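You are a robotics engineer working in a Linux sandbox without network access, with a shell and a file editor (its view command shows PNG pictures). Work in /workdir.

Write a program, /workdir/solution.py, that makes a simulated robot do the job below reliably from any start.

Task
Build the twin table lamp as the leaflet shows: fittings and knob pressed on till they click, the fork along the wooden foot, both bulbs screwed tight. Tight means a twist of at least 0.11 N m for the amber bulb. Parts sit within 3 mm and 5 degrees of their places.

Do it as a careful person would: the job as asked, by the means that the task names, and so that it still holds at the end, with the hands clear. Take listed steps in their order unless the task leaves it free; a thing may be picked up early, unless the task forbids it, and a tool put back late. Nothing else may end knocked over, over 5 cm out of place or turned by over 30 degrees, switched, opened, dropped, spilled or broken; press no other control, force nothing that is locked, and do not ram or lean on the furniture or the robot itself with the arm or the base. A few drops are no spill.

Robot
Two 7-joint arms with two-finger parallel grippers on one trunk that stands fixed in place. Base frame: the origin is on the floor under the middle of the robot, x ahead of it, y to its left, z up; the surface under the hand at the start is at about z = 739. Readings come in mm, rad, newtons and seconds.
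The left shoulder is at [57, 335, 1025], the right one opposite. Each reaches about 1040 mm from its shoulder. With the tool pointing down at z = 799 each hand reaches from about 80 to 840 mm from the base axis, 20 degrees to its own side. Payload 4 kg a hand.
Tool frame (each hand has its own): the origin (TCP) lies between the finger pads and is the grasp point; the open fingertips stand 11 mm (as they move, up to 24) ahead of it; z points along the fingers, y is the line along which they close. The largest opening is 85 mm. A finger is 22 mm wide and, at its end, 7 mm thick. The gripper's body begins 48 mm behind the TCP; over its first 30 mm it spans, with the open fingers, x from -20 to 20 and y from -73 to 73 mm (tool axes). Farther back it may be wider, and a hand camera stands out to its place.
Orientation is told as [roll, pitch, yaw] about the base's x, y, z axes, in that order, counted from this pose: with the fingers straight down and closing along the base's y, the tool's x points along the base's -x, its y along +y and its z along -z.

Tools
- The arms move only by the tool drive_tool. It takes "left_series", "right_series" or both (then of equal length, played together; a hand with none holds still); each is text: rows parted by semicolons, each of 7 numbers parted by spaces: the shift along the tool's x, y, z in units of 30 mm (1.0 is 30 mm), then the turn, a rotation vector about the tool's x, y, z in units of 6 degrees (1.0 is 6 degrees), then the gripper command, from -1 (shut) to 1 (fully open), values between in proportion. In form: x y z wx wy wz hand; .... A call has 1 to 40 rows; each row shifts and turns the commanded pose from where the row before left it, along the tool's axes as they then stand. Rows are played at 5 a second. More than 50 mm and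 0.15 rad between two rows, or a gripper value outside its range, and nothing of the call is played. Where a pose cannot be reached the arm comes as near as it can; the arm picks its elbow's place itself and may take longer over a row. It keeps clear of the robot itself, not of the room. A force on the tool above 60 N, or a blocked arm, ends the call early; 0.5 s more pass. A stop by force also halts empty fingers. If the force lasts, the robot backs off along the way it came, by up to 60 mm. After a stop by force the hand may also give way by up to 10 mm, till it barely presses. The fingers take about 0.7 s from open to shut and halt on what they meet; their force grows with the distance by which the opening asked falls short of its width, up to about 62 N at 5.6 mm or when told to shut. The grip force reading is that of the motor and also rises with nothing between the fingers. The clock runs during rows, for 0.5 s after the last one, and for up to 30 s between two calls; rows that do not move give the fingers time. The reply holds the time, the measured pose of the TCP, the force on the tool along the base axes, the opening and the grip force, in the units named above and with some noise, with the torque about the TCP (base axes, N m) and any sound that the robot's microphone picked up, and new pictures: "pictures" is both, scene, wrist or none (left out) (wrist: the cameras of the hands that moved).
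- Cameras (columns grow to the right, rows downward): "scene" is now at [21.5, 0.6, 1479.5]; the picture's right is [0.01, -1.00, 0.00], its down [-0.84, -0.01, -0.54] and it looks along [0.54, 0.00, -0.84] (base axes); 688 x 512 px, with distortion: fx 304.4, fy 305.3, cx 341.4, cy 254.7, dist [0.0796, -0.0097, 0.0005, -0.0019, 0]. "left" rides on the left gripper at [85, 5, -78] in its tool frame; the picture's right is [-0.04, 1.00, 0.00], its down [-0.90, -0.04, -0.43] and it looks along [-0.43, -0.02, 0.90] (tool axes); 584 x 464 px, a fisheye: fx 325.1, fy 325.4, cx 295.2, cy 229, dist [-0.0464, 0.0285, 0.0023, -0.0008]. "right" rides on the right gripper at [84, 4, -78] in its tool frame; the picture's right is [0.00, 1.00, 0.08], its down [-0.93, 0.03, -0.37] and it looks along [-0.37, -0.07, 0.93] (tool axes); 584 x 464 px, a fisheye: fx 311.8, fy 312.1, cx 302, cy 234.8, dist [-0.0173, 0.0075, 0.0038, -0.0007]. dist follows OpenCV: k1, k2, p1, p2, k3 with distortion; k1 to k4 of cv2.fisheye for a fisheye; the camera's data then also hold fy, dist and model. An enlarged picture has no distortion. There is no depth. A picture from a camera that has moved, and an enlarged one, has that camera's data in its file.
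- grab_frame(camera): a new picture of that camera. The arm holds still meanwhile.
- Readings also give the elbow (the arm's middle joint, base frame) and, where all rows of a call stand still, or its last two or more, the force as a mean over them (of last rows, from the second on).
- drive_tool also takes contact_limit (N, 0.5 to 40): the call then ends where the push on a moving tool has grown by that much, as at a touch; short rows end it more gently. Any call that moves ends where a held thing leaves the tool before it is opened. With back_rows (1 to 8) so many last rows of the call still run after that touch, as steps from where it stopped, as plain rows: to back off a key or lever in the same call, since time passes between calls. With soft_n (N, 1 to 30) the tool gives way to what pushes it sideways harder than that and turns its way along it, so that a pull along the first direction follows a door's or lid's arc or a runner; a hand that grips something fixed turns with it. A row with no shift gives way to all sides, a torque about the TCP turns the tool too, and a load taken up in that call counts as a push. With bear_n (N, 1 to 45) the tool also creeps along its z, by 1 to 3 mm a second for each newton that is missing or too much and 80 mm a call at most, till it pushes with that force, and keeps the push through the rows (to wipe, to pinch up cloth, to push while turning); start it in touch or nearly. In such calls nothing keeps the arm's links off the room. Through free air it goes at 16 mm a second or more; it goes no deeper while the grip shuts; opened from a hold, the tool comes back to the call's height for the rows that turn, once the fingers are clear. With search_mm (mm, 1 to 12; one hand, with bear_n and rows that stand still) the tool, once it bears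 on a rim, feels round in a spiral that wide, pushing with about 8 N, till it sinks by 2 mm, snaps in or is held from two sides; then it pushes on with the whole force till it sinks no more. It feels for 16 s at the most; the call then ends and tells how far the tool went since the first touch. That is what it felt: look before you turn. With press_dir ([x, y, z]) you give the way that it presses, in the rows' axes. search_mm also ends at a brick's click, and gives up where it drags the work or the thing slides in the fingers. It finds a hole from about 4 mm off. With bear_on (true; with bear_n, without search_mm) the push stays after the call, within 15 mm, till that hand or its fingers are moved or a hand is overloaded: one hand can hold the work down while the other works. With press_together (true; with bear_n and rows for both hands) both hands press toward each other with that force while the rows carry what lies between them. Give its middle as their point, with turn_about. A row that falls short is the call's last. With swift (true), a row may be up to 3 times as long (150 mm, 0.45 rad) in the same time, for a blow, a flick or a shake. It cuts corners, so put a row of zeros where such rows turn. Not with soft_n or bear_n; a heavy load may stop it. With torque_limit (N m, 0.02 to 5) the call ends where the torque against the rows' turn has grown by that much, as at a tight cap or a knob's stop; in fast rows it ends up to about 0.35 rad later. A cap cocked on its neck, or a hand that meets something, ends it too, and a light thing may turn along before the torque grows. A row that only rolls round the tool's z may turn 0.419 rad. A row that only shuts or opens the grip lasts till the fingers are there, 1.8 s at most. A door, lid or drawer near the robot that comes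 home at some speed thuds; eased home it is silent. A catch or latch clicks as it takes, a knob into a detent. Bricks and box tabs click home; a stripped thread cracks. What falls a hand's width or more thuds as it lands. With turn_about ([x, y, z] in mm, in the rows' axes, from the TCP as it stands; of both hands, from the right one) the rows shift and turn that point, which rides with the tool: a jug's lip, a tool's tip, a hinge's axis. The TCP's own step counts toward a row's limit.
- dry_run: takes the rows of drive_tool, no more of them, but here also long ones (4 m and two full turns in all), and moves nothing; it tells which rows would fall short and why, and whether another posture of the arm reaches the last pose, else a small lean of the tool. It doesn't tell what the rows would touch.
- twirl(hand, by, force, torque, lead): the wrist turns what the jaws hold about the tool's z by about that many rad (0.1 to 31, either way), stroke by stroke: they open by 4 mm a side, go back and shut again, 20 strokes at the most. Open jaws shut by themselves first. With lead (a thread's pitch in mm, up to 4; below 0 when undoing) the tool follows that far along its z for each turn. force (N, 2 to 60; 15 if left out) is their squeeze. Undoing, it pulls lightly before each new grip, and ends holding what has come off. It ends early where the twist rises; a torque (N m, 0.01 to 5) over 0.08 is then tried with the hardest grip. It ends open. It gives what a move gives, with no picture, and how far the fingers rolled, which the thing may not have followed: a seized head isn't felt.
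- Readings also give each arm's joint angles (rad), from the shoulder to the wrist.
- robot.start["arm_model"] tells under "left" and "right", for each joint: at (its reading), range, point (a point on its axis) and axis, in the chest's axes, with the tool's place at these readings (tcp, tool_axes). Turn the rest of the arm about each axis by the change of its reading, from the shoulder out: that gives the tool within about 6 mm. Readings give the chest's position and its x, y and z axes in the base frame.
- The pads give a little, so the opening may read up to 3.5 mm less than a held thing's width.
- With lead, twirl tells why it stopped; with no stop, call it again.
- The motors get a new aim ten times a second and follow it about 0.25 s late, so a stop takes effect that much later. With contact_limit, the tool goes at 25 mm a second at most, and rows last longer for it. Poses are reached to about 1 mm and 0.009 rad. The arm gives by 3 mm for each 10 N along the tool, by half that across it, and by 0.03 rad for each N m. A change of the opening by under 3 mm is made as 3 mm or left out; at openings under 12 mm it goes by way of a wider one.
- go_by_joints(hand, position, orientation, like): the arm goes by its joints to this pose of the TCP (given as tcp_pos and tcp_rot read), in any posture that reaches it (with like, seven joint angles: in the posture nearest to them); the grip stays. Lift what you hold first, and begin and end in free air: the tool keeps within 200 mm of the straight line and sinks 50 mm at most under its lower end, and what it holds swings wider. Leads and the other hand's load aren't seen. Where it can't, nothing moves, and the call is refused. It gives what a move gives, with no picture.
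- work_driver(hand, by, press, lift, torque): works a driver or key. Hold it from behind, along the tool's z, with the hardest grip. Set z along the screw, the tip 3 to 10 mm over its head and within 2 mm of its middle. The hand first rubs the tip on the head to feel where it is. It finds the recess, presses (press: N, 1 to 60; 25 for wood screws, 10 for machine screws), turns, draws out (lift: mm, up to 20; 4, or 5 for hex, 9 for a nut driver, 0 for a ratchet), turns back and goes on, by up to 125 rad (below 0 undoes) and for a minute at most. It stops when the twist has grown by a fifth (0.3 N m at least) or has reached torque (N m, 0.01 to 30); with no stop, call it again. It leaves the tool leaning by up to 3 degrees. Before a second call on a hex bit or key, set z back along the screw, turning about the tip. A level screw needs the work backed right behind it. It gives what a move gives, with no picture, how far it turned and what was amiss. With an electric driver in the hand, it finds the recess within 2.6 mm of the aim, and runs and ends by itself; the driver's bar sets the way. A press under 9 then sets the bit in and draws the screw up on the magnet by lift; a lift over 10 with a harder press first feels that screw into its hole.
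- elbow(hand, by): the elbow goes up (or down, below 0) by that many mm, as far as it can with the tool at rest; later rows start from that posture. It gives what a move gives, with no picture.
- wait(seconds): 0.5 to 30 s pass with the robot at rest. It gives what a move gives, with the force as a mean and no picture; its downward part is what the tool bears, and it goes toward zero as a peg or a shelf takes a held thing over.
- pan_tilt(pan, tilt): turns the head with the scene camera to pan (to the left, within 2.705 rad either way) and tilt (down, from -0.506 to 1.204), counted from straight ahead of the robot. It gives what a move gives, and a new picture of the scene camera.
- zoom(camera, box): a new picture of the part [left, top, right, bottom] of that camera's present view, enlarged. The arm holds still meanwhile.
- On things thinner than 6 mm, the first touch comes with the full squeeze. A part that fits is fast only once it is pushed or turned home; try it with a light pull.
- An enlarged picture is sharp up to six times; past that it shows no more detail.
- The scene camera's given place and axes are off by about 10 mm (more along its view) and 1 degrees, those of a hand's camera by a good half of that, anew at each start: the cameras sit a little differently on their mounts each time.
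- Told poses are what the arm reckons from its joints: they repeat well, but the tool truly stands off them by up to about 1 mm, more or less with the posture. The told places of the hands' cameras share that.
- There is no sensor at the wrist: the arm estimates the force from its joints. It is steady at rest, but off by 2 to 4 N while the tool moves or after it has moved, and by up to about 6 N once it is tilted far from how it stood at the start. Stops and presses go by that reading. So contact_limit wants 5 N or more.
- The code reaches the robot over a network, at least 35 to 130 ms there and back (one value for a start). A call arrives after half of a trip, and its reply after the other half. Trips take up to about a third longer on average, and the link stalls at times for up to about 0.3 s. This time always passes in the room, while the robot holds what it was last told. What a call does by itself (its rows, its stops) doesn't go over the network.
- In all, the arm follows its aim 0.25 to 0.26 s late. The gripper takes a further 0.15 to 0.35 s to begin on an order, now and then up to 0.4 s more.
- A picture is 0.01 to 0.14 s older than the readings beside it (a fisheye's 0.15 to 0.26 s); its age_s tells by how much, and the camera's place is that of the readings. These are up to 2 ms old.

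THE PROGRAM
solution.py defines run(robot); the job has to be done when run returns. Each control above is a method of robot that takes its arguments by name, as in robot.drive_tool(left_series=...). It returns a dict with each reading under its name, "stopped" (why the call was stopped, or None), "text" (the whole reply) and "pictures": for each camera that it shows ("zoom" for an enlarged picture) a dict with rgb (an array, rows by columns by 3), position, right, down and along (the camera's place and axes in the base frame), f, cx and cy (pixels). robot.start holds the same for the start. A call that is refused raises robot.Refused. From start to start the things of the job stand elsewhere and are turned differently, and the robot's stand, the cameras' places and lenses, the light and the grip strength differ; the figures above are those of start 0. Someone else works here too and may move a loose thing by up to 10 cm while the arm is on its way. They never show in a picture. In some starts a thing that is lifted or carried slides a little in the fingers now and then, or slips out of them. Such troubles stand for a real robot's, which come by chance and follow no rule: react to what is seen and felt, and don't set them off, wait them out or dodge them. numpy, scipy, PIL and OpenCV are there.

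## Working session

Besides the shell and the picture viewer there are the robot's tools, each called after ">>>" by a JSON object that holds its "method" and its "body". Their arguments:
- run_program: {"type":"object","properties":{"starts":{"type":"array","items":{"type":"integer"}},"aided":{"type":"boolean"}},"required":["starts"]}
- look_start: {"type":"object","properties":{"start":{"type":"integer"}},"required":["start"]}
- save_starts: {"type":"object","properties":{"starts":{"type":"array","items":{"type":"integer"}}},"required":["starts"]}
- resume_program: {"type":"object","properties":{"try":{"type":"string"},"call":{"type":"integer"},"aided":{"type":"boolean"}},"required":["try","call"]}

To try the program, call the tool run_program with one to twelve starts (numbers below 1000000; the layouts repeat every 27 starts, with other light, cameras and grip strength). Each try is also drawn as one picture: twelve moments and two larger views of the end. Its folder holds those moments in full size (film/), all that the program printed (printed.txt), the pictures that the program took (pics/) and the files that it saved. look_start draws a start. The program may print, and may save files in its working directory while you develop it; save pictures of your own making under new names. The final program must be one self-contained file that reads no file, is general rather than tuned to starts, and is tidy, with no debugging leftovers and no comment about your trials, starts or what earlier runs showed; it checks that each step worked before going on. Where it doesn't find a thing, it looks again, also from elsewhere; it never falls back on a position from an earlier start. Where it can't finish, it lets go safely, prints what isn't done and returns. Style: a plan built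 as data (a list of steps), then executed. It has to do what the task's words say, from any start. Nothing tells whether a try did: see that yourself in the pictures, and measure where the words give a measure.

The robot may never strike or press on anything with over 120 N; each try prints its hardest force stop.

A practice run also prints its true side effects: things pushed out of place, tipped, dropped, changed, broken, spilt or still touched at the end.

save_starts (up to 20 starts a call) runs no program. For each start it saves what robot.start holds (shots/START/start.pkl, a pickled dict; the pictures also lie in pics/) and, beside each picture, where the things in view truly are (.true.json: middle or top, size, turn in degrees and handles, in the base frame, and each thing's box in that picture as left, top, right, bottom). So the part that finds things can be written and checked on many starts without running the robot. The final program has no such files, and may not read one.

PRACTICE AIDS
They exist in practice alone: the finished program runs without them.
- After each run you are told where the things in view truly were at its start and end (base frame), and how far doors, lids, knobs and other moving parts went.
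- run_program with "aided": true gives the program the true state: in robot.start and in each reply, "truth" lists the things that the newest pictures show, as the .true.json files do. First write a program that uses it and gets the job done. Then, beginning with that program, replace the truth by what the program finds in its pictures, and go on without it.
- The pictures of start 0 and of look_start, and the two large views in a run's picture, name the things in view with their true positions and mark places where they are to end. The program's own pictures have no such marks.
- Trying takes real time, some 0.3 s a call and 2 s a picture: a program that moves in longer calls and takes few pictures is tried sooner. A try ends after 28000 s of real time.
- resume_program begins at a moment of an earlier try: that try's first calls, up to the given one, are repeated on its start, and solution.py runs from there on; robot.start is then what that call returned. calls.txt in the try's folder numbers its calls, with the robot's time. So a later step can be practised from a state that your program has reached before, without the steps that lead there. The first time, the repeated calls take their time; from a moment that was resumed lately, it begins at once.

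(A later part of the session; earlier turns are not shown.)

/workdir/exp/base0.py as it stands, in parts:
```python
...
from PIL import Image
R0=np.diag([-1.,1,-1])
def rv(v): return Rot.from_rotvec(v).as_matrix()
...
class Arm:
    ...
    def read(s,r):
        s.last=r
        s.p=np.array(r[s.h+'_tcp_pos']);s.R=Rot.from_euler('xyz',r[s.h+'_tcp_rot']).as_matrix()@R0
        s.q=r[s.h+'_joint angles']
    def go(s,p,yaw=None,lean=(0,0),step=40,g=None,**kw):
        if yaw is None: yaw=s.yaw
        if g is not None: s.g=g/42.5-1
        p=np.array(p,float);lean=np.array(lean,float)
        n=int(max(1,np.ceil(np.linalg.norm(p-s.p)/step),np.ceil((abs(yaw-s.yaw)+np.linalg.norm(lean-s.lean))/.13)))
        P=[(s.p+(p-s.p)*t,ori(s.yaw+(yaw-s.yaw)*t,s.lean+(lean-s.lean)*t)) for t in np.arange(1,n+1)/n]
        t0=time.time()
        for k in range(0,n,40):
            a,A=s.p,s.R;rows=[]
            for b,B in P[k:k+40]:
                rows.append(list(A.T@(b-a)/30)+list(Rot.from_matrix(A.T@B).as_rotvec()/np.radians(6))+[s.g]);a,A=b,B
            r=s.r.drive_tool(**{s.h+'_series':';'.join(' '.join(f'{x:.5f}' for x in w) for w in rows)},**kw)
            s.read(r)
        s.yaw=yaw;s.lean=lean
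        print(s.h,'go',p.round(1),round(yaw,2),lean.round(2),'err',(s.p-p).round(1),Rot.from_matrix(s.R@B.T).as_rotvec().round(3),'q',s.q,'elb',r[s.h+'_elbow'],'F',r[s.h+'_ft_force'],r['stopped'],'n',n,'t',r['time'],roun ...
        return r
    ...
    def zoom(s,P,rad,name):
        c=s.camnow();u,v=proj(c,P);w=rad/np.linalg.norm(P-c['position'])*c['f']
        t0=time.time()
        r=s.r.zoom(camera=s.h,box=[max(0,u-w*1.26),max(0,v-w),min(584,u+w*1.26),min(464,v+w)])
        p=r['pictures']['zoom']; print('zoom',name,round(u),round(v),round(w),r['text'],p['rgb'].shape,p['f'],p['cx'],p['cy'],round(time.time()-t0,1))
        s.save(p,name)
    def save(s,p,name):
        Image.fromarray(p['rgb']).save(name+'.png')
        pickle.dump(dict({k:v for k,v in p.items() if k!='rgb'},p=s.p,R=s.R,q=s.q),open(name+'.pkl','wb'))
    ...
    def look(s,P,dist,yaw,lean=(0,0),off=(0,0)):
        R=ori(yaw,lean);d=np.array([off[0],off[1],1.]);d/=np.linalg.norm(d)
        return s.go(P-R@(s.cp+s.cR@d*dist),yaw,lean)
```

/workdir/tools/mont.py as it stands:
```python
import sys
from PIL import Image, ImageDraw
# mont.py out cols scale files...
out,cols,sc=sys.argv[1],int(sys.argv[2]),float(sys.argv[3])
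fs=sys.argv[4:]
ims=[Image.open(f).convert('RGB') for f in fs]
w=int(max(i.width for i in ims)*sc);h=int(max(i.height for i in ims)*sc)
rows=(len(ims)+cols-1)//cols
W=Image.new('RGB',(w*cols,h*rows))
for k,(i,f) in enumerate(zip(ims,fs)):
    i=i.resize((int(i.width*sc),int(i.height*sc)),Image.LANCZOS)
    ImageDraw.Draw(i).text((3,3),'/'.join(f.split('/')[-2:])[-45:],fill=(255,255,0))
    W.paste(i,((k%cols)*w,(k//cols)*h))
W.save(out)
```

```bash
cd /workdir; d=$(ls -d runs/*|tail -1); cat $d/printed.txt | cut -c1-260; cd $d; python3 ../../tools/mont.py /tmp/m.png 4 0.7 c0[0-9].png c11.png full0.png
```

```text
left go [ 250.  520. 1100.] 0.5 [0. 0.] err [-0.7  0.1  0.3] [-0.001 -0.006  0.003] q [0.524, -0.307, 0.983, 1.808, 0.251, 1.504, 3.06] elb [-41.9, 398.0, 1427.1] F [-2.4, -0.5, -0.1] None n 12 t 4.7 2.4
time: 4.7
left_tcp_pos: [249.3, 520.1, 1100.3]
left_tcp_rot: [-0.004, -0.005, 0.503]
left_ft_force: [-2.4, -0.5, -0.1]
left_wrist_torque: [0.16, -0.35, 0.0]
left_finger_gap: 85.3
left_gripper_force: 0.1
left_joint angles: [0.524, -0.307, 0.983, 1.808, 0.251, 1.504, 3.06]
left_elbow: [-41.9, 398.0, 1427.1]
right_tcp_pos: [485.6, -244.0, 1028.0]
right_tcp_rot: [0.0, 0.0, -0.002]
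right_ft_force: [0.3, -0.7, 0.2]
right_wrist_torque: [0.13, 0.06, -0.02]
right_finger_gap: 85.3
right_gripper_force: 0.0
right_joint angles: [-0.503, 0.559, -1.154, 1.506, 0.513, 1.408, 2.464]
right_elbow: [247.1, -443.0, 1385.0]
left joints allow a turn about the tool's z of: [0.873, -6.283]
chest position: [-0.1, 0.1, 1025.0]
chest axes: [[1.0, 0.0, 0.0], [0.0, 1.0, 0.0], [0.0, 0.0, 1.0]]
head pan, tilt: [0.037, 0.81]
dict_keys(['stopped', 'text', 'time', 'left_tcp_pos', 'left_tcp_rot', 'left_ft_force', 'left_wrist_torque', 'left_finger_gap', 'left_gripper_force', 'left_joint angles', 'left_elbow', 'right_tcp_pos', 'right_tcp_rot', 'right_ft_force', 'right_wrist_torque', 'r
right go [468.1 -82.  943.3] 0 [0. 0.] err [ 0.3 -0.7  0.8] [ 0.     0.    -0.002] q [-0.031, 0.702, -1.002, 1.532, 0.611, 1.246, 2.079] elb [327.0, -346.9, 1350.0] F [0.0, -0.9, -0.2] None n 5 t 7.0 1.1
zoom c00 290 224 103 2.01 times; it has an f, cx and cy of its own (584, 584, 3) 633.0 289.7 293.4 0.9
right go [468.4 -82.7 944.1] 0 [0. 0.] err [-0.3  1.3  0.1] [-0.    -0.002 -0.002] q [-0.028, 0.702, -1.002, 1.529, 0.611, 1.248, 2.077] elb [327.0, -345.8, 1350.1] F [0.6, 0.0, -0.6] None n 1 t 9.1 0.8
right go [468.1 -81.4 944.2] 0 [0. 0.] err [ 0.1 -0.2 -0.1] [0.    0.    0.007] q [-0.03, 0.703, -1.004, 1.529, 0.613, 1.248, 2.086] elb [328.0, -346.1, 1349.1] F [0.3, 0.3, -0.2] None n 1 t 9.9 0.4
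right go [468.2 -81.6 944.1] 0 [0. 0.] err [-0.1  0.2 -0.1] [ 0.     0.    -0.002] q [-0.028, 0.702, -1.002, 1.529, 0.611, 1.248, 2.077] elb [327.1, -345.9, 1349.0] F [-0.3, 0.4, -0.6] None n 1 t 10.6 0.4
right go [468.4 -81.4 944. ] 0 [0. 0.] err [-0.2 -0.1  0.1] [ 0.     0.    -0.002] q [-0.028, 0.702, -1.002, 1.529, 0.611, 1.248, 2.079] elb [327.0, -346.0, 1350.1] F [-0.1, 0.4, -0.6] None n 1 t 11.4 0.4
right go [468.7 -81.4 944. ] 0 [0. 0.] err [-0.5 -0.1  0. ] [ 0.     0.    -0.002] q [-0.028, 0.702, -1.002, 1.529, 0.611, 1.248, 2.077] elb [326.9, -346.0, 1349.0] F [-0.3, 0.3, -0.4] None n 1 t 12.2 0.4
right go [469.1 -81.4 944. ] 0 [0. 0.] err [ 0.9 -0.2 -0.8] [ 0.     0.    -0.002] q [-0.028, 0.705, -1.0, 1.525, 0.613, 1.248, 2.079] elb [329.0, -346.0, 1348.8] F [-1.4, 0.3, 0.8] None n 1 t 12.9 0.6
right go [470.1 -81.4 944. ] 0 [0. 0.] err [-0.1 -0.2  0.1] [0.    0.    0.007] q [-0.028, 0.705, -1.002, 1.524, 0.613, 1.251, 2.087] elb [328.0, -345.8, 1348.8] F [-0.1, -0.7, -0.5] None n 1 t 13.7 0.4
right go [468.1 -81.4 944. ] 0 [0. 0.] err [-0.4 -0.1  0.1] [ 0.     0.    -0.001] q [-0.028, 0.702, -1.002, 1.531, 0.611, 1.248, 2.077] elb [327.1, -345.8, 1350.0] F [0.3, 0.1, -0.7] None n 1 t 14.4 0.4
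right go [468.1 -81.4 944. ] 0 [0. 0.] err [-0.3 -0.1  0.2] [ 0.     0.    -0.001] q [-0.028, 0.702, -1.002, 1.531, 0.611, 1.248, 2.077] elb [327.1, -345.8, 1350.0] F [0.4, 0.3, -0.8] None n 1 t 15.2 0.4
right go [ 520.  -183.   957.5] 0 [0. 0.] err [1.  0.5 0.1] [0.005 0.    0.   ] q [-0.267, 0.707, -1.023, 1.484, 0.609, 1.293, 2.327] elb [316.9, -409.1, 1347.9] F [-0.7, 0.7, 1.1] None n 3 t 16.4 0.6
zoom c01 405 165 96 1.66 times; it has an f, cx and cy of its own (584, 584, 3) 522.3 8.4 442.9 0.7
right go [514.1  21.4 959.9] 0 [0. 0.] err [-0.6 -0.5 -2.7] [-0.011  0.002 -0.002] q [0.271, 0.869, -0.923, 1.101, 0.663, 1.461, 2.07] elb [369.2, -253.1, 1300.0] F [0.4, 1.1, 0.9] None n 6 t 18.4 0.9
zoom c02 174 168 96 1.65 times; it has an f, cx and cy of its own (584, 584, 3) 520.6 572.6 435.3 0.9
right go [547.3 -79.3 901.9] 0 [0. 0.] err [-0.4  1.4  0.9] [0.009 0.002 0.004] q [0.017, 0.873, -0.927, 1.325, 0.688, 1.271, 2.183] elb [379.1, -331.9, 1299.0] F [-0.5, 1.1, -0.2] None n 3 t 19.8 0.6
zoom c03 286 134 133 1.20 times; it has an f, cx and cy of its own (584, 584, 3) 377.3 300.3 459.0 0.6
right go [406.  -81.6 900.2] 0 [ 0.  -0.5] err [-0.2 -0.9 -0.3] [-0.004 -0.006 -0.002] q [0.517, 0.365, -0.483, 2.18, 1.129, 0.644, 1.25] elb [190.9, -263.0, 1418.9] F [-0.4, 1.2, -2.2] None n 4 t 21.8 0.8
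zoom c04 292 224 112 1.81 times; it has an f, cx and cy of its own (584, 584, 3) 568.9 286.5 293.1 0.6
right go [534.7 -81.6 918.3] 0 [0.  0.4] err [ 0.7  0.7 -0.1] [0.003 0.005 0.003] q [0.138, 1.058, -0.799, 0.831, 0.417, 1.761, 2.433] elb [422.1, -287.2, 1235.9] F [0.4, 0.3, 0.5] None n 7 t 24.3 1.3
zoom c05 288 225 111 1.81 times; it has an f, cx and cy of its own (584, 584, 3) 570.6 295.0 291.7 0.9
right go [ 475. -142.  909.] -0.8 [0.5 0. ] err [ 0.  -0.2 -0.3] [-0.006 -0.003 -0.004] q [-0.513, 0.67, -0.932, 1.85, 0.072, 0.707, 2.026] elb [280.1, -462.9, 1357.9] F [0.5, 1.0, -0.3] None n 12 t 27.6 1.5
zoom c06 290 223 112 1.80 times; it has an f, cx and cy of its own (584, 584, 3) 567.6 290.6 295.3 0.6
right go [4.750e+02 7.000e-01 9.043e+02] -0.8 [-0.5  0. ] err [-0.3  0.7  0.6] [ 0.004  0.002 -0.003] q [0.709, 0.956, -0.367, 0.963, 0.564, 1.696, 1.295] elb [324.0, -111.1, 1269.0] F [0.4, 0.1, -0.7] None n 8 t 30.0 1.3
zoom c07 289 226 111 1.82 times; it has an f, cx and cy of its own (584, 584, 3) 573.5 292.2 289.5 0.9
right go [482.8 -61.5 924.8] -1.6 [0. 0.] err [ 0.6 -0.2 -0.6] [ 0.002 -0.004  0.007] q [0.337, 0.592, -0.367, 1.492, 0.227, 1.096, 0.798] elb [281.9, -258.0, 1375.1] F [-0.5, 1.4, 0.8] None n 10 t 32.8 1.3
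zoom c08 288 225 112 1.80 times; it has an f, cx and cy of its own (584, 584, 3) 568.1 296.0 290.5 0.6
right go [494.3 -61.1 924.8] -2.4 [0. 0.] err [-0.5  0.7  0.7] [-0.001 -0.001 -0.005] q [0.457, 0.588, -0.159, 1.456, 0.101, 1.107, 0.099] elb [271.1, -231.9, 1375.0] F [-0.1, 0.2, 0.5] None n 7 t 35.1 1.1
zoom c09 291 225 111 1.82 times; it has an f, cx and cy of its own (584, 584, 3) 572.1 289.1 292.3 0.8
right go [502.3 -68.4 924.8] -3.14 [0. 0.] err [-0.2 -0.2  0.1] [0.004 0.005 0.002] q [0.541, 0.586, 0.023, 1.447, -0.019, 1.11, -0.511] elb [263.0, -214.1, 1375.0] F [0.0, 0.0, -0.6] None n 6 t 37.1 0.9
zoom c10 290 224 112 1.81 times; it has an f, cx and cy of its own (584, 584, 3) 568.9 290.5 294.4 0.7
right go [497.1 -87.5 924.8] -4.6 [0. 0.] err [-0.6 -0.5 -1. ] [-0.002 -0.003 -0.006] q [0.75, 0.569, 0.393, 1.522, -0.23, 1.094, -1.773] elb [231.0, -178.0, 1378.0] F [0.8, 0.4, 0.5] None n 12 t 40.3 1.6
zoom c11 289 226 112 1.80 times; it has an f, cx and cy of its own (584, 584, 3) 567.3 292.0 288.5 0.9
```

View /tmp/m.png

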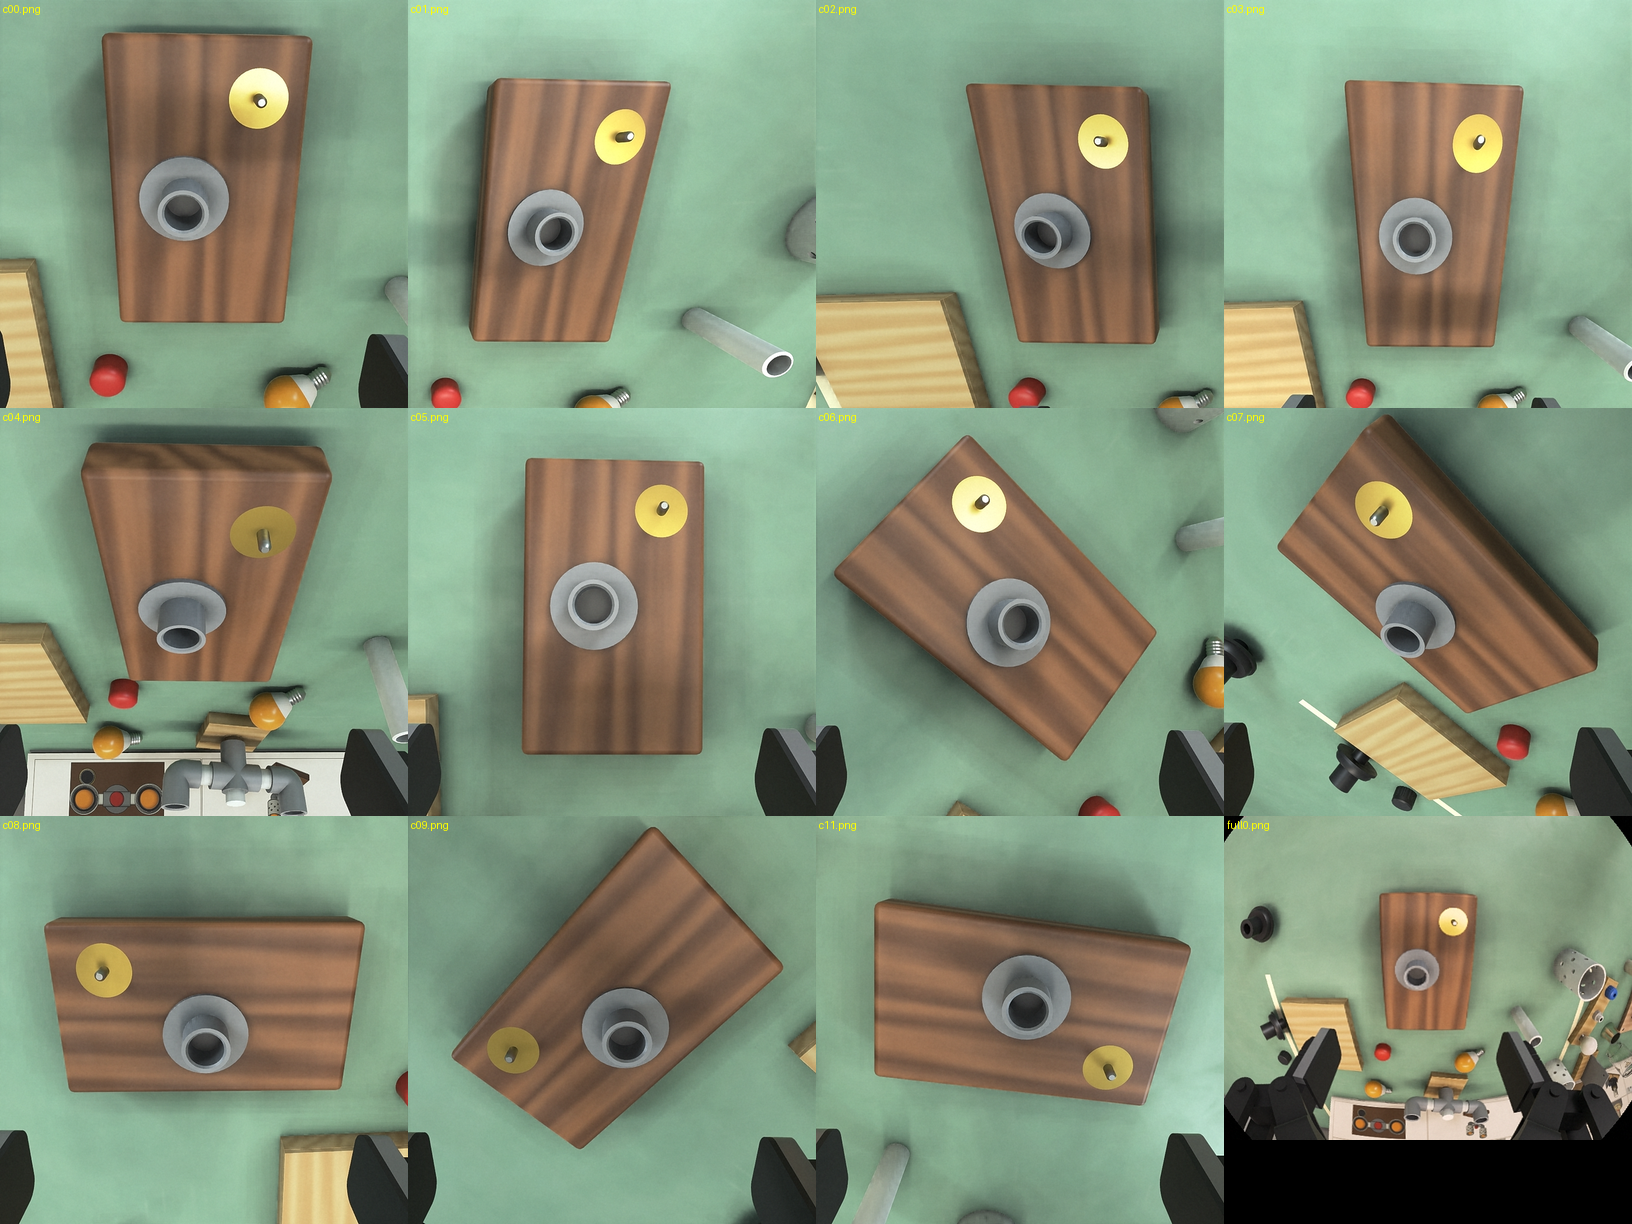

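```bash
cd /workdir; sed -i "s/^R0=np.diag/import builtins\n_log=open('log.txt','w')\ndef print(*a): builtins.print(*a,file=_log,flush=True)\nR0=np.diag/; s/for t in np.arange(1,n+1)\/n\]/for t in list(np.sin(np.arange(1,int(n*1.6)+2)\/(int(n*1.6)+1)*np.pi\/2)**2)+[1]]/; s/for k in range(0,n,40)/for k in range(0,len(P),40)/" exp/base0.py
cat > exp/e2.py <<'E'
def run(robot):
    T={}
    for t in robot.start['truth']: T.setdefault(t['name'].split()[-1],np.array(t['centre']))
    L=Arm(robot,'left');A=Arm(robot,'right')
    r=L.go([250,520,1100],1.2)
    P=T['foot']+[0,0,5]
    k=0
    for yaw,lean,off,d in [(0,(0,0),(.4,-.2),280),(0,(0,0),(-.4,-.2),280),(0,(0,-.5),(0,0),240),(0,(0,.4),(0,0),240),(-1.6,(.5,0),(0,0),240),(-1.6,(-.3,0),(0,0),240),(-3.14,(0,0),(0,0),240),(-3.14,(0,0),(0,-.2),400)]:
        A.look(P,d,yaw,lean,off)
        A.zoom(P,85,f'c{k:02d}');k+=1
    A.go([450,-200,1050],0)
    for i,box in enumerate([[0,0,584,464],[60,0,524,360],[0,0,584,300],[200,100,300,300]]):
        r=robot.zoom(camera='right',box=box);p=r['pictures']['zoom'];print(box,r['text'],p['rgb'].shape,p['f'],p['cx'],p['cy']);A.save(p,f'w{i}')
    for n,rad in [('holder',36),('knob',20),('cap',20),('bulb',36),('fork',75),('pipe',45),('shade',50)]:
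        P=T[n]
        for j,(yaw,lean,off,d) in enumerate([(0,(0,-.1),(0,-.3),210),(0,(0,-.45),(0,.35),300),(-1.5,(-.2,-.3),(0,.3),300)]):
            A.look(P,d,yaw,lean,off)
            A.zoom(P,rad+5,f'{n}{j}')
E
cat exp/base0.py exp/e2.py > solution.py
```

```text
(no output)
```

>>> {"method": "run_program", "body": {"starts": [4], "aided": true}}

```text
start 4: the program crashed; ended at 52 s after 30 calls; force stops 0; side effects: none; picture: runs/006_start4/film.png
truly, at the start (base frame, mm): wooden lamp foot middle [489.0, -75.0, 771.0], turned -179.0 degrees; drilled pipe shade middle [488.0, 148.0, 777.0], turned 102.0 degrees; drilled pipe shade middle [724.0, 201.0, 777.0], turned 35.0 degrees; black dimmer knob middle [699.0, -366.0, 751.0], turned 22.0 degrees; white stem pipe middle [569.0, 69.0, 782.0], turned -71.0 degrees; grey pipe fork middle [740.0, -33.0, 796.0], turned -101.0 degrees; red end cap middle [646.0, -144.0, 752.0], turned -77.0 degrees; black lamp holder middle [426.0, -325.0, 766.0], turned -156.0 degrees; amber bulb middle [655.0, 2.0, 757.0], turned 148.0 degrees; black lamp holder middle [607.0, -344.0, 767.0], turned -119.0 degrees; amber bulb middle [747.0, -161.0, 757.0], turned 62.0 degrees; blue gland nut middle [529.0, 265.0, 767.0], turned -106.0 degrees; opal bulb middle [632.0, 237.0, 775.0], turned -106.0 degrees; white cable gland middle [579.0, 252.0, 763.0], turned -106.0 degrees; drilled parts block middle [579.0, 252.0, 754.0], turned -106.0 degrees; four-hole block middle [621.0, -248.0, 752.0], turned -87.0 degrees
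truly, at the end (base frame, mm): wooden lamp foot middle [489.0, -75.0, 771.0], turned -179.0 degrees; drilled pipe shade middle [488.0, 148.0, 777.0], turned 102.0 degrees; drilled pipe shade middle [724.0, 201.0, 777.0], turned 35.0 degrees; black dimmer knob middle [699.0, -366.0, 751.0], turned 22.0 degrees; white stem pipe middle [569.0, 69.0, 782.0], turned -71.0 degrees; grey pipe fork middle [740.0, -33.0, 796.0], turned -101.0 degrees; red end cap middle [646.0, -144.0, 752.0], turned -77.0 degrees; black lamp holder middle [426.0, -325.0, 766.0], turned -156.0 degrees; amber bulb middle [655.0, 2.0, 757.0], turned 148.0 degrees; black lamp holder middle [607.0, -344.0, 767.0], turned -119.0 degrees; amber bulb middle [747.0, -161.0, 757.0], turned 62.0 degrees; four-hole block middle [621.0, -248.0, 752.0], turned -87.0 degrees
Traceback (most recent call last):
  File "solution.py", line 78, in run
    A.look(P,d,yaw,lean,off)
    ~~~~~~^^^^^^^^^^^^^^^^^^
  File "solution.py", line 61, in look
    return s.go(P-R@(s.cp+s.cR@d*dist),yaw,lean)
           ~~~~^^^^^^^^^^^^^^^^^^^^^^^^^^^^^^^^^
  File "solution.py", line 40, in go
    r=s.r.drive_tool(**{s.h+'_series':';'.join(' '.join(f'{x:.5f}' for x in w) for w in rows)},**kw)
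Refused: row 1 steps farther than a row can; nothing moved
```

```bash
cd /workdir; d=$(ls -d runs/*|tail -1); grep -v ' go ' $d/log.txt | grep -v ^zoom| cut -c1-200; grep ' go ' $d/log.txt | sed 's/ q .* F / /' | tail -21; cd $d; python3 ../../tools/mont.py /tmp/m.png 6 0.5 holder?.png knob?.png cap?.png bulb?.png fork?.png pipe?.png shade?.png w[012].png
```

```text
[0, 0, 584, 464] 0.43 times; it has an f, cx and cy of its own (584, 584, 3) 136.1 291.8 291.8
[60, 0, 524, 360] 0.74 times; it has an f, cx and cy of its own (584, 584, 3) 232.3 286.7 363.9
[0, 0, 584, 300] 0.43 times; it has an f, cx and cy of its own (584, 584, 3) 136.1 291.8 291.8
[200, 100, 300, 300] 2.69 times; it has an f, cx and cy of its own (584, 584, 3) 846.6 409.8 370.5
left go [ 250.  520. 1100.] 1.2 [0. 0.] err [-0.9  0.   0.1] [ 0.001 -0.003  0.004] [-2.8, -1.0, -1.3] None n 12 t 4.8 2.2
right go [ 520.  -183.   957.5] 0 [0. 0.] err [-0.1  0.6  0.2] [ 0.     0.    -0.002] [0.2, -0.1, 1.1] None n 3 t 6.5 0.8
right go [514.1  21.4 959.9] 0 [0. 0.] err [-0.2  0.   0.6] [-0.    -0.002 -0.002] [0.2, 0.1, -0.3] None n 6 t 9.6 1.5
right go [406.  -81.6 900.2] 0 [ 0.  -0.5] err [ 0.5 -0.2 -0.3] [ 0.006 -0.     0.001] [0.8, 0.7, 0.3] None n 5 t 12.4 1.1
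right go [534.7 -81.6 918.3] 0 [0.  0.4] err [-0.2  0.1 -0.3] [-0.003  0.001  0.005] [0.7, 1.2, -0.1] None n 7 t 15.8 1.4
right go [ 482.8 -134.5  913.1] -1.6 [0.5 0. ] err [-0.5 -0.2  0.1] [ 0.001 -0.004  0.002] [0.6, 0.4, 0.0] None n 18 t 22.6 3.0
right go [482.8 -18.1 914.2] -1.6 [-0.3  0. ] err [ 0.8  0.1 -0.4] [-0.004  0.004 -0.002] [0.6, -0.2, -0.7] None n 7 t 26.1 1.5
right go [502.3 -68.4 924.8] -3.14 [0. 0.] err [0.4 0.1 0.1] [-0.005  0.003  0.   ] [0.2, 1.0, -0.3] None n 15 t 32.1 2.4
right go [ 487.6  -66.9 1095.4] -3.14 [0. 0.] err [-1.1 -0.7  0.1] [ 0.003 -0.003  0.   ] [0.3, 1.0, -0.9] None n 5 t 34.9 1.1
right go [ 450. -200. 1050.] 0 [0. 0.] err [ 0.1 -0.3 -0.2] [0.002 0.    0.   ] [-0.3, 1.8, -1.1] None n 25 t 44.7 4.4
right go [ 469.4 -329.4  906.9] 0 [ 0.  -0.1] err [-0.2  0.  -0.4] [-0.002  0.004 -0.   ] [-0.2, 1.0, 0.6] None n 5 t 48.2 1.1
right go [ 251.1 -334.8  849.2] 0 [ 0.   -0.45] err [91.1  1.8 24.1] [ 0.     0.144 -0.002] [0.6, -0.1, -0.9] None n 6 t 50.4 1.0
right go [ 365.7 -186.4  888.9] -1.5 [-0.2 -0.3] err [ -23.1 -146.2  -15.2] [-0.291  0.138  1.444] [0.7, 0.4, -0.5] None n 14 t 52.0 0.6Traceback (most recent call last):
  File "/workdir/runs/006_start4/../../tools/mont.py", line 6, in <module>
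    ims=[Image.open(f).convert('RGB') for f in fs]
         ~~~~~~~~~~^^^
    fp = builtins.open(filename, "rb")
FileNotFoundError: [Errno 2] No such file or directory: 'knob?.png'
```

View /tmp/m.png

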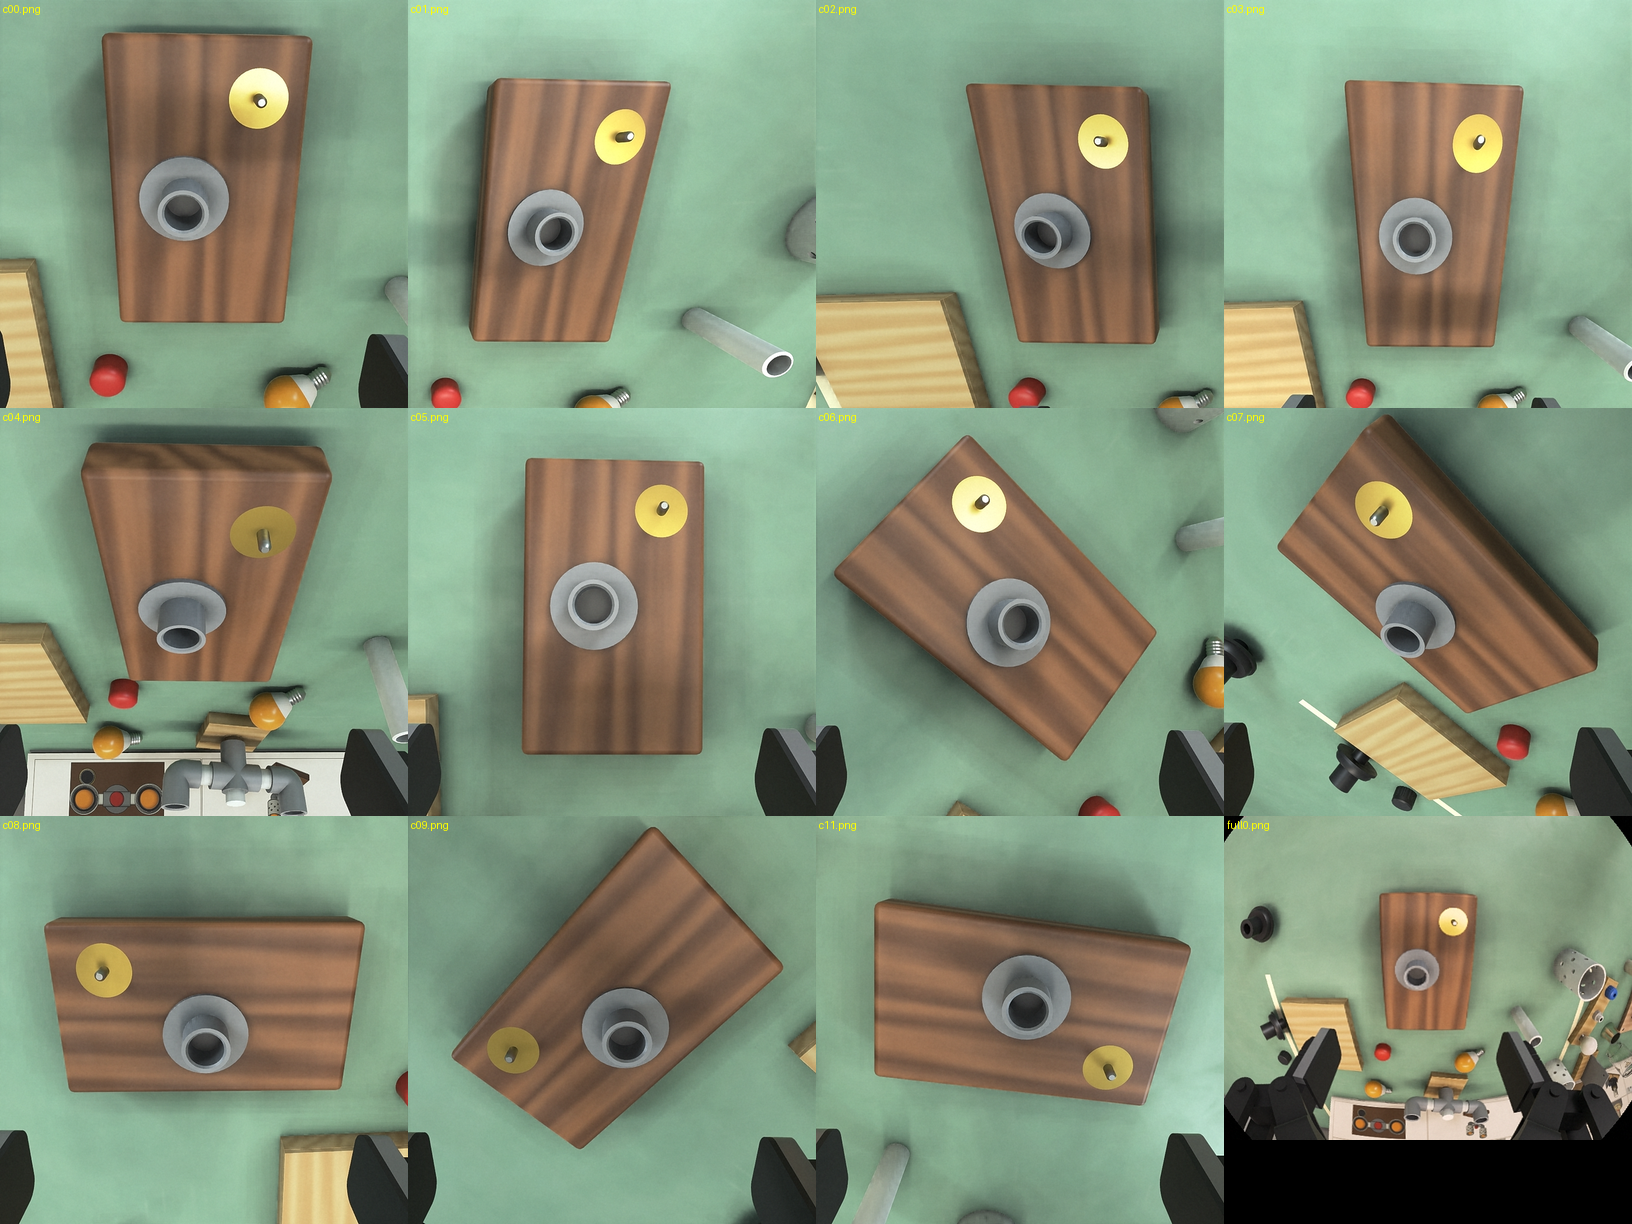

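```bash
cd /workdir; sed -i '1a import os\nif os.path.exists(sys.argv[1]): os.remove(sys.argv[1])' tools/mont.py
python3 - <<'E'
s=open('exp/e2.py').read()
s=s.replace("""    for n,rad in [('holder',36),""","""    for j,(yaw,lean,off,d) in enumerate([(0,(0,-.1),(0,-.3),210),(-3.1,(0,.55),(0,.45),190),(-1.57,(-.6,0),(0,.5),180)]):
        A.look(T['holder'],d,yaw,lean,off);A.zoom(T['holder'],40,f'holder{j}')
    A.go([480,-300,950],0)
    T['tilted']=np.array([607,-344,767.])
    for n,rad in [('tilted',36),""").replace("(0,.35),300","(0,.35),260").replace("(0,.3),300","(0,.3),260")
open('exp/e2.py','w').write(s)
E
cat exp/base0.py exp/e2.py > solution.py
```

```text
(no output)
```

>>> {"method": "run_program", "body": {"starts": [4], "aided": true}}

```text
start 4: the program crashed; ended at 131 s after 58 calls; force stops 0; side effects: none; picture: runs/007_start4/film.png
truly, at the start (base frame, mm): wooden lamp foot middle [489.0, -75.0, 771.0], turned -179.0 degrees; drilled pipe shade middle [488.0, 148.0, 777.0], turned 102.0 degrees; drilled pipe shade middle [724.0, 201.0, 777.0], turned 35.0 degrees; black dimmer knob middle [699.0, -366.0, 751.0], turned 22.0 degrees; white stem pipe middle [569.0, 69.0, 782.0], turned -71.0 degrees; grey pipe fork middle [740.0, -33.0, 796.0], turned -101.0 degrees; red end cap middle [646.0, -144.0, 752.0], turned -77.0 degrees; black lamp holder middle [426.0, -325.0, 766.0], turned -156.0 degrees; amber bulb middle [655.0, 2.0, 757.0], turned 148.0 degrees; black lamp holder middle [607.0, -344.0, 767.0], turned -119.0 degrees; amber bulb middle [747.0, -161.0, 757.0], turned 62.0 degrees; blue gland nut middle [529.0, 265.0, 767.0], turned -106.0 degrees; opal bulb middle [632.0, 237.0, 775.0], turned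 -106.0 degrees; white cable gland middle [579.0, 252.0, 763.0], turned -106.0 degrees; drilled parts block middle [579.0, 252.0, 754.0], turned -106.0 degrees; four-hole block middle [621.0, -248.0, 752.0], turned -87.0 degrees
truly, at the end (base frame, mm): wooden lamp foot middle [489.0, -75.0, 771.0], turned -179.0 degrees; drilled pipe shade middle [488.0, 148.0, 777.0], turned 102.0 degrees; drilled pipe shade middle [724.0, 201.0, 777.0], turned 35.0 degrees; black dimmer knob middle [699.0, -366.0, 751.0], turned 22.0 degrees; white stem pipe middle [569.0, 69.0, 782.0], turned -71.0 degrees; grey pipe fork middle [740.0, -33.0, 796.0], turned -101.0 degrees; red end cap middle [646.0, -144.0, 752.0], turned -77.0 degrees; black lamp holder middle [426.0, -325.0, 766.0], turned -156.0 degrees; amber bulb middle [655.0, 2.0, 757.0], turned 148.0 degrees; black lamp holder middle [607.0, -344.0, 767.0], turned -119.0 degrees; amber bulb middle [747.0, -161.0, 757.0], turned 62.0 degrees; peg block middle [740.0, -33.0, 762.0], turned -101.0 degrees; table lamp leaflet middle [907.0, -62.0, 881.0], turned -88.0 degrees; opal bulb middle [632.0, 237.0, 775.0], turned -106.0 degrees; white cable gland middle [579.0, 252.0, 763.0], turned -106.0 degrees; four-hole block middle [621.0, -248.0, 752.0], turned -87.0 degrees
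Traceback (most recent call last):
  File "solution.py", line 82, in run
    A.look(P,d,yaw,lean,off)
    ~~~~~~^^^^^^^^^^^^^^^^^^
  File "solution.py", line 61, in look
    return s.go(P-R@(s.cp+s.cR@d*dist),yaw,lean)
           ~~~~^^^^^^^^^^^^^^^^^^^^^^^^^^^^^^^^^
  File "solution.py", line 40, in go
    r=s.r.drive_tool(**{s.h+'_series':';'.join(' '.join(f'{x:.5f}' for x in w) for w in rows)},**kw)
Refused: row 1 steps farther than a row can; nothing moved
```

```bash
cd /workdir; d=$(ls -d runs/*|tail -1); cd $d; python3 ../../tools/mont.py /tmp/m.png 6 0.5 holder?.png tilted?.png knob?.png cap?.png bulb?.png fork?.png pipe?.png shade[01].png w1.png
```

```text
Traceback (most recent call last):
  File "/workdir/runs/007_start4/../../tools/mont.py", line 8, in <module>
    ims=[Image.open(f).convert('RGB') for f in fs]
         ~~~~~~~~~~^^^
    fp = builtins.open(filename, "rb")
FileNotFoundError: [Errno 2] No such file or directory: 'pipe?.png'
```

View /tmp/m.png

```text
The path /tmp/m.png does not exist. Please provide a valid path.
```

```bash
cd /workdir; d=$(ls -d runs/*|tail -1); grep ' go ' $d/log.txt | sed 's/ F .*] / /; s/right go//' | tail -19; cd $d; python3 ../../tools/mont.py /tmp/m.png 6 0.5 holder?.png tilted?.png knob?.png cap?.png bulb?.png fork?.png w1.png
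```

```text
 [ 487.6  -66.9 1095.4] -3.14 [0. 0.] err [ 1.4 -0.1  0.1] [ 0.003  0.007 -0.001] q [0.487, 0.473, -0.101, 1.082, 0.038, 1.592, -0.576] elb [232.1, -244.9, 1400.1] None n 5 t 34.9 1.1
 [ 450. -200. 1050.] 0 [0. 0.] err [-0.4  0.3 -0.3] [-0.007  0.     0.   ] q [-0.201, 0.335, -0.73, 1.532, 0.232, 1.363, 2.594] elb [191.0, -364.2, 1423.1] None n 25 t 44.6 4.0
 [ 469.4 -329.4  906.9] 0 [ 0.  -0.1] err [ 1.2 -0.1 -0.4] [0.002 0.001 0.005] q [-0.473, 0.422, -0.632, 1.925, 0.358, 0.798, 2.801] elb [208.1, -413.0, 1410.1] None n 5 t 48.2 1.4
 [ 506.9 -315.6  783.8] -3.1 [0.   0.55] err [-0.1 -0.4  0.5] [-0.006  0.     0.001] q [0.138, 1.035, 0.236, 1.21, -0.175, 1.471, 0.152] elb [420.1, -285.9, 1238.2] None n 29 t 59.2 5.7
 [ 419.2 -251.9  770.7] -1.57 [-0.6  0. ] err [-0.4  0.6 -0.3] [ 0.002 -0.    -0.002] q [0.714, 0.822, 0.152, 1.894, 0.508, 0.855, 0.56] elb [297.0, -132.2, 1310.9] None n 19 t 66.4 3.1
 [ 480. -300.  950.] 0 [0. 0.] err [-0.1  0.   0. ] [-0.    -0.004 -0.002] q [-0.316, 0.417, -0.538, 1.726, 0.241, 1.061, 2.84] elb [216.9, -388.1, 1411.0] None n 17 t 73.0 2.7
 [ 650.4 -348.4  907.9] 0 [ 0.  -0.1] err [ 0.6  1.1 -0.5] [ 0.     0.008 -0.002] q [-0.274, 0.766, -0.469, 1.26, 0.365, 1.101, 2.923] elb [337.0, -414.2, 1329.9] None n 5 t 75.6 1.2
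 [ 469.  -352.7  834.9] 0 [ 0.   -0.45] err [-0.3 -1.4 -0.6] [-0.002 -0.004  0.008] q [0.014, 0.417, 0.138, 2.391, 0.716, -0.155, 2.517] elb [232.0, -332.9, 1409.1] None n 5 t 78.5 1.3
 [ 557.8 -235.9  866.6] -1.5 [-0.2 -0.3] err [ 0.5 -0.7 -0.3] [-0.002  0.004 -0.002] q [0.709, 0.583, 0.51, 1.845, 0.014, 0.545, 1.326] elb [241.9, -181.8, 1374.1] None n 14 t 84.1 2.5
 [ 742.4 -370.4  891.9] 0 [ 0.  -0.1] err [-0.2 -0.3  0.1] [-0.002 -0.007 -0.005] q [-0.187, 0.984, -0.356, 0.822, 0.311, 1.269, 3.056] elb [401.9, -400.0, 1259.0] None n 14 t 89.7 2.6
 [ 561.  -374.7  818.9] 0 [ 0.   -0.45] err [-0.3 -0.4  0.5] [0.006 0.005 0.001] q [-0.271, 0.583, -0.192, 2.093, 0.92, 0.052, 2.365] elb [281.0, -396.9, 1377.0] None n 5 t 92.5 1.4
 [ 649.8 -257.9  850.6] -1.5 [-0.2 -0.3] err [-0.2  0.4 -0.1] [-0.002 -0.003  0.002] q [0.358, 0.714, 0.161, 1.566, 0.276, 0.639, 1.194] elb [321.0, -238.9, 1341.9] None n 14 t 98.2 2.3
 [ 689.4 -148.4  892.9] 0 [ 0.  -0.1] err [ 0.4 -0.5 -0.2] [ 0.    -0.001  0.001] q [0.126, 0.922, -0.415, 0.972, 0.389, 1.216, 2.649] elb [392.0, -294.0, 1281.0] None n 14 t 103.8 2.5
 [ 508.  -152.7  819.9] 0 [ 0.   -0.45] err [-0.8  0.9  1.1] [-0.003  0.008  0.004] q [0.686, 0.56, 0.237, 2.129, 0.841, 0.113, 1.817] elb [237.1, -192.1, 1380.9] None n 5 t 106.6 1.3
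 [596.8 -35.9 851.6] -1.5 [-0.2 -0.3] err [ 1.  -1.   0.4] [ 0.003 -0.002 -0.007] q [0.845, 0.827, 0.332, 1.344, 0.124, 0.874, 0.93] elb [271.1, -101.2, 1308.1] None n 14 t 112.2 2.8
 [698.4  -2.4 897.9] 0 [ 0.  -0.1] err [-0.9  0.7  0.4] [ 0.    -0.003  0.005] q [0.452, 1.108, -0.197, 0.497, 0.229, 1.456, 2.597] elb [401.1, -171.0, 1214.0] None n 14 t 117.8 2.7
 [517.   -6.7 824.9] 0 [ 0.   -0.45] err [ 0.2 -0.2  0.4] [ 0.003 -0.001 -0.002] q [0.909, 0.679, 0.188, 1.812, 0.541, 0.38, 1.881] elb [227.1, -124.1, 1351.2] None n 5 t 120.7 1.5
 [605.8 110.1 856.6] -1.5 [-0.2 -0.3] err [-0.4 -0.3 -0.7] [-0.004  0.002  0.003] q [0.953, 1.094, 0.391, 0.742, 0.009, 1.265, 0.864] elb [281.8, -28.0, 1216.0] None n 14 t 126.3 2.6
 [783.4 -37.4 936.9] 0 [ 0.  -0.1] err [-58.2  46.9 -27.5] [ 0.009 -0.081 -0.486] q [0.529, 1.29, 0.145, 0.044, -0.007, 1.691, 2.155] elb [412.0, -130.8, 1140.9] None n 14 t 130.5 2.3
```

View /tmp/m.png

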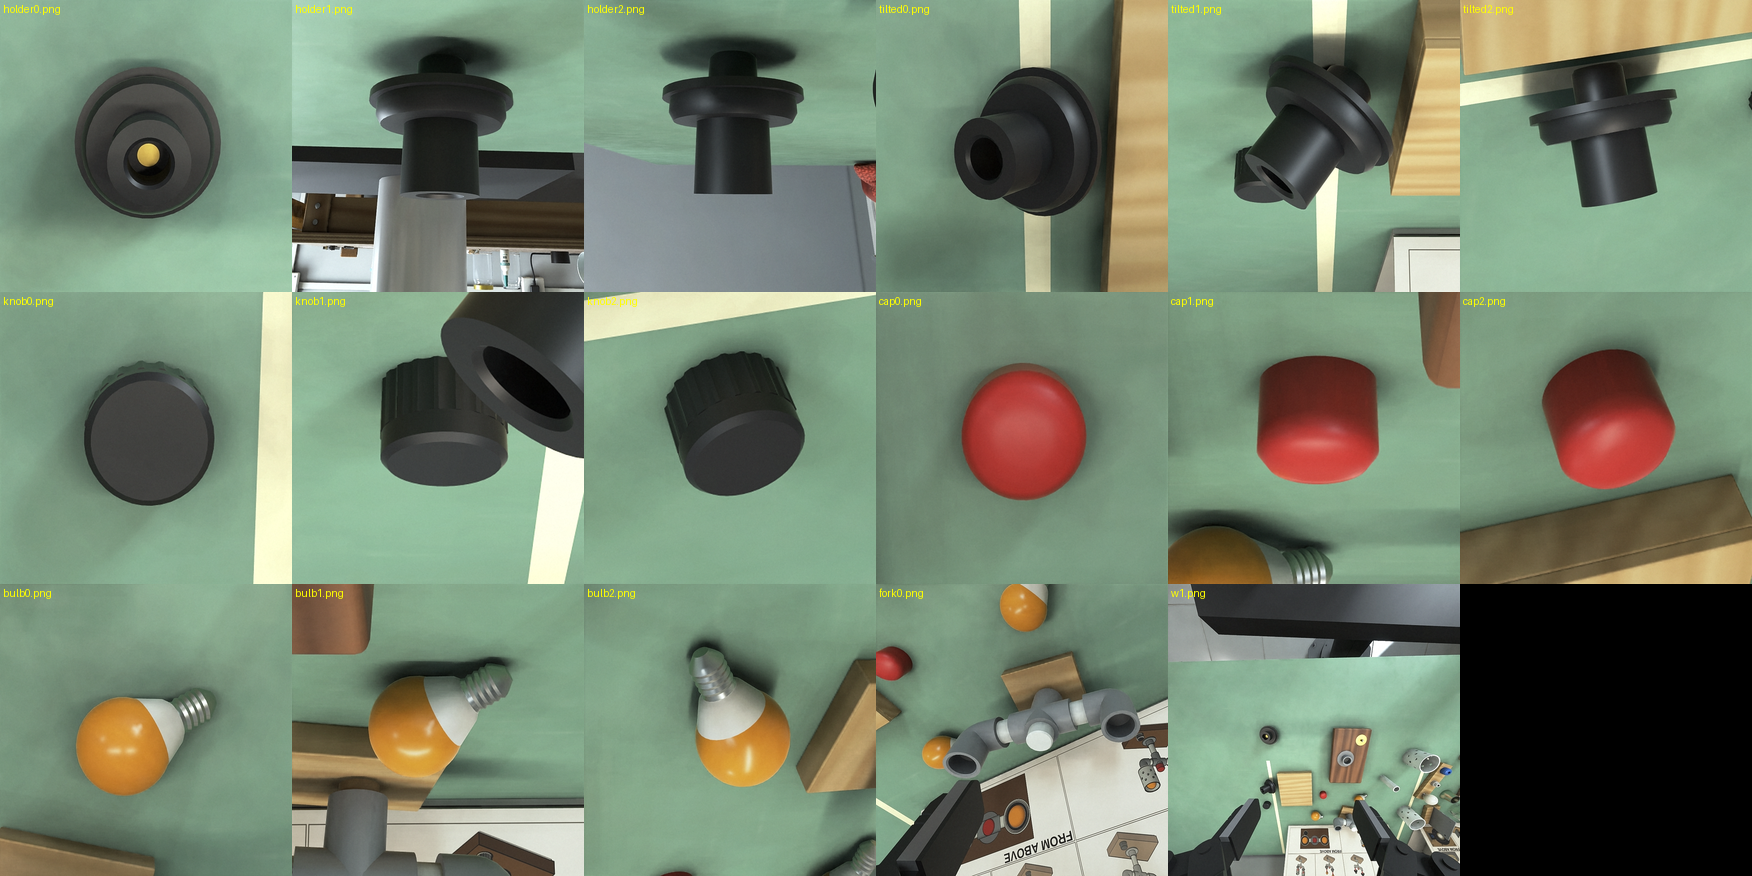

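```bash
cd /workdir; cat > exp/e3.py <<'E'
def run(robot):
    T={}
    for t in robot.start['truth']: T.setdefault(t['name'].split()[-1],np.array(t['centre']))
    L=Arm(robot,'left');A=Arm(robot,'right')
    # hand seen by the other hand
    A.go([420,-230,1000],-1.57)
    L.go([420,260,1040],0);L.go([420,200,1030],4.71,(-.75,0))
    for j,(yaw,g) in enumerate([(-1.57,85),(-1.57,45),(0,45),(-4.71,20)]):
        A.go([420,-230,1000],yaw,g=g);pickle.dump((A.p,A.R,A.last['right_finger_gap']),open(f'handpose{j}.pkl','wb'))
        L.zoom(A.p+[0,0,90],135,f'hand{j}')
        r=robot.zoom(camera='right',box=[120,160,470,464]);A.save(r['pictures']['zoom'],f'own{j}')
    r=L.go([300,520,1100],2)
    A.go([420,-230,1000],0,g=85)
    for n,rad,views in [('fork',75,[(0,(0,-.15),(0,0),240),(0,(0,-.6),(0,.35),260),(-1.2,(.35,-.3),(0,.3),260),(0,(0,-.85),(0,.35),200)]),('pipe',45,[(0,(0,-.1),(0,0),240),(0,(0,-.5),(0,.35),260)]),('shade',50,[(0,(0,0),(0,-.2),240),(0,(0,-.3),(0,.3),260)])]:
        P=T[n]
        for j,(yaw,lean,off,d) in enumerate(views):
            A.look(P,d,yaw,lean,off)
            A.zoom(P,rad+5,f'{n}{j}')
            if n=='fork' and j==1:
                r=robot.grab_frame(camera='right')
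                for t in r['truth']: print(t)
        A.go([500,-100,1000],0)
    for j,(yaw,lean,off,d) in enumerate([(0,(0,0),(0,-.2),200),(0,(0,-.3),(0,.4),200),(-1.57,(-.55,0),(0,.4),200)]):
        P=T['foot']+[-30,0,10];A.look(P,d,yaw,lean,off);A.zoom(P,55,f'foot{j}')
    L.go([600,330,1100],0,(0,-.5));r=robot.grab_frame(camera='left')
    for t in r['truth']: print(t)
E
cat exp/base0.py exp/e3.py > solution.py
```

```text
(no output)
```

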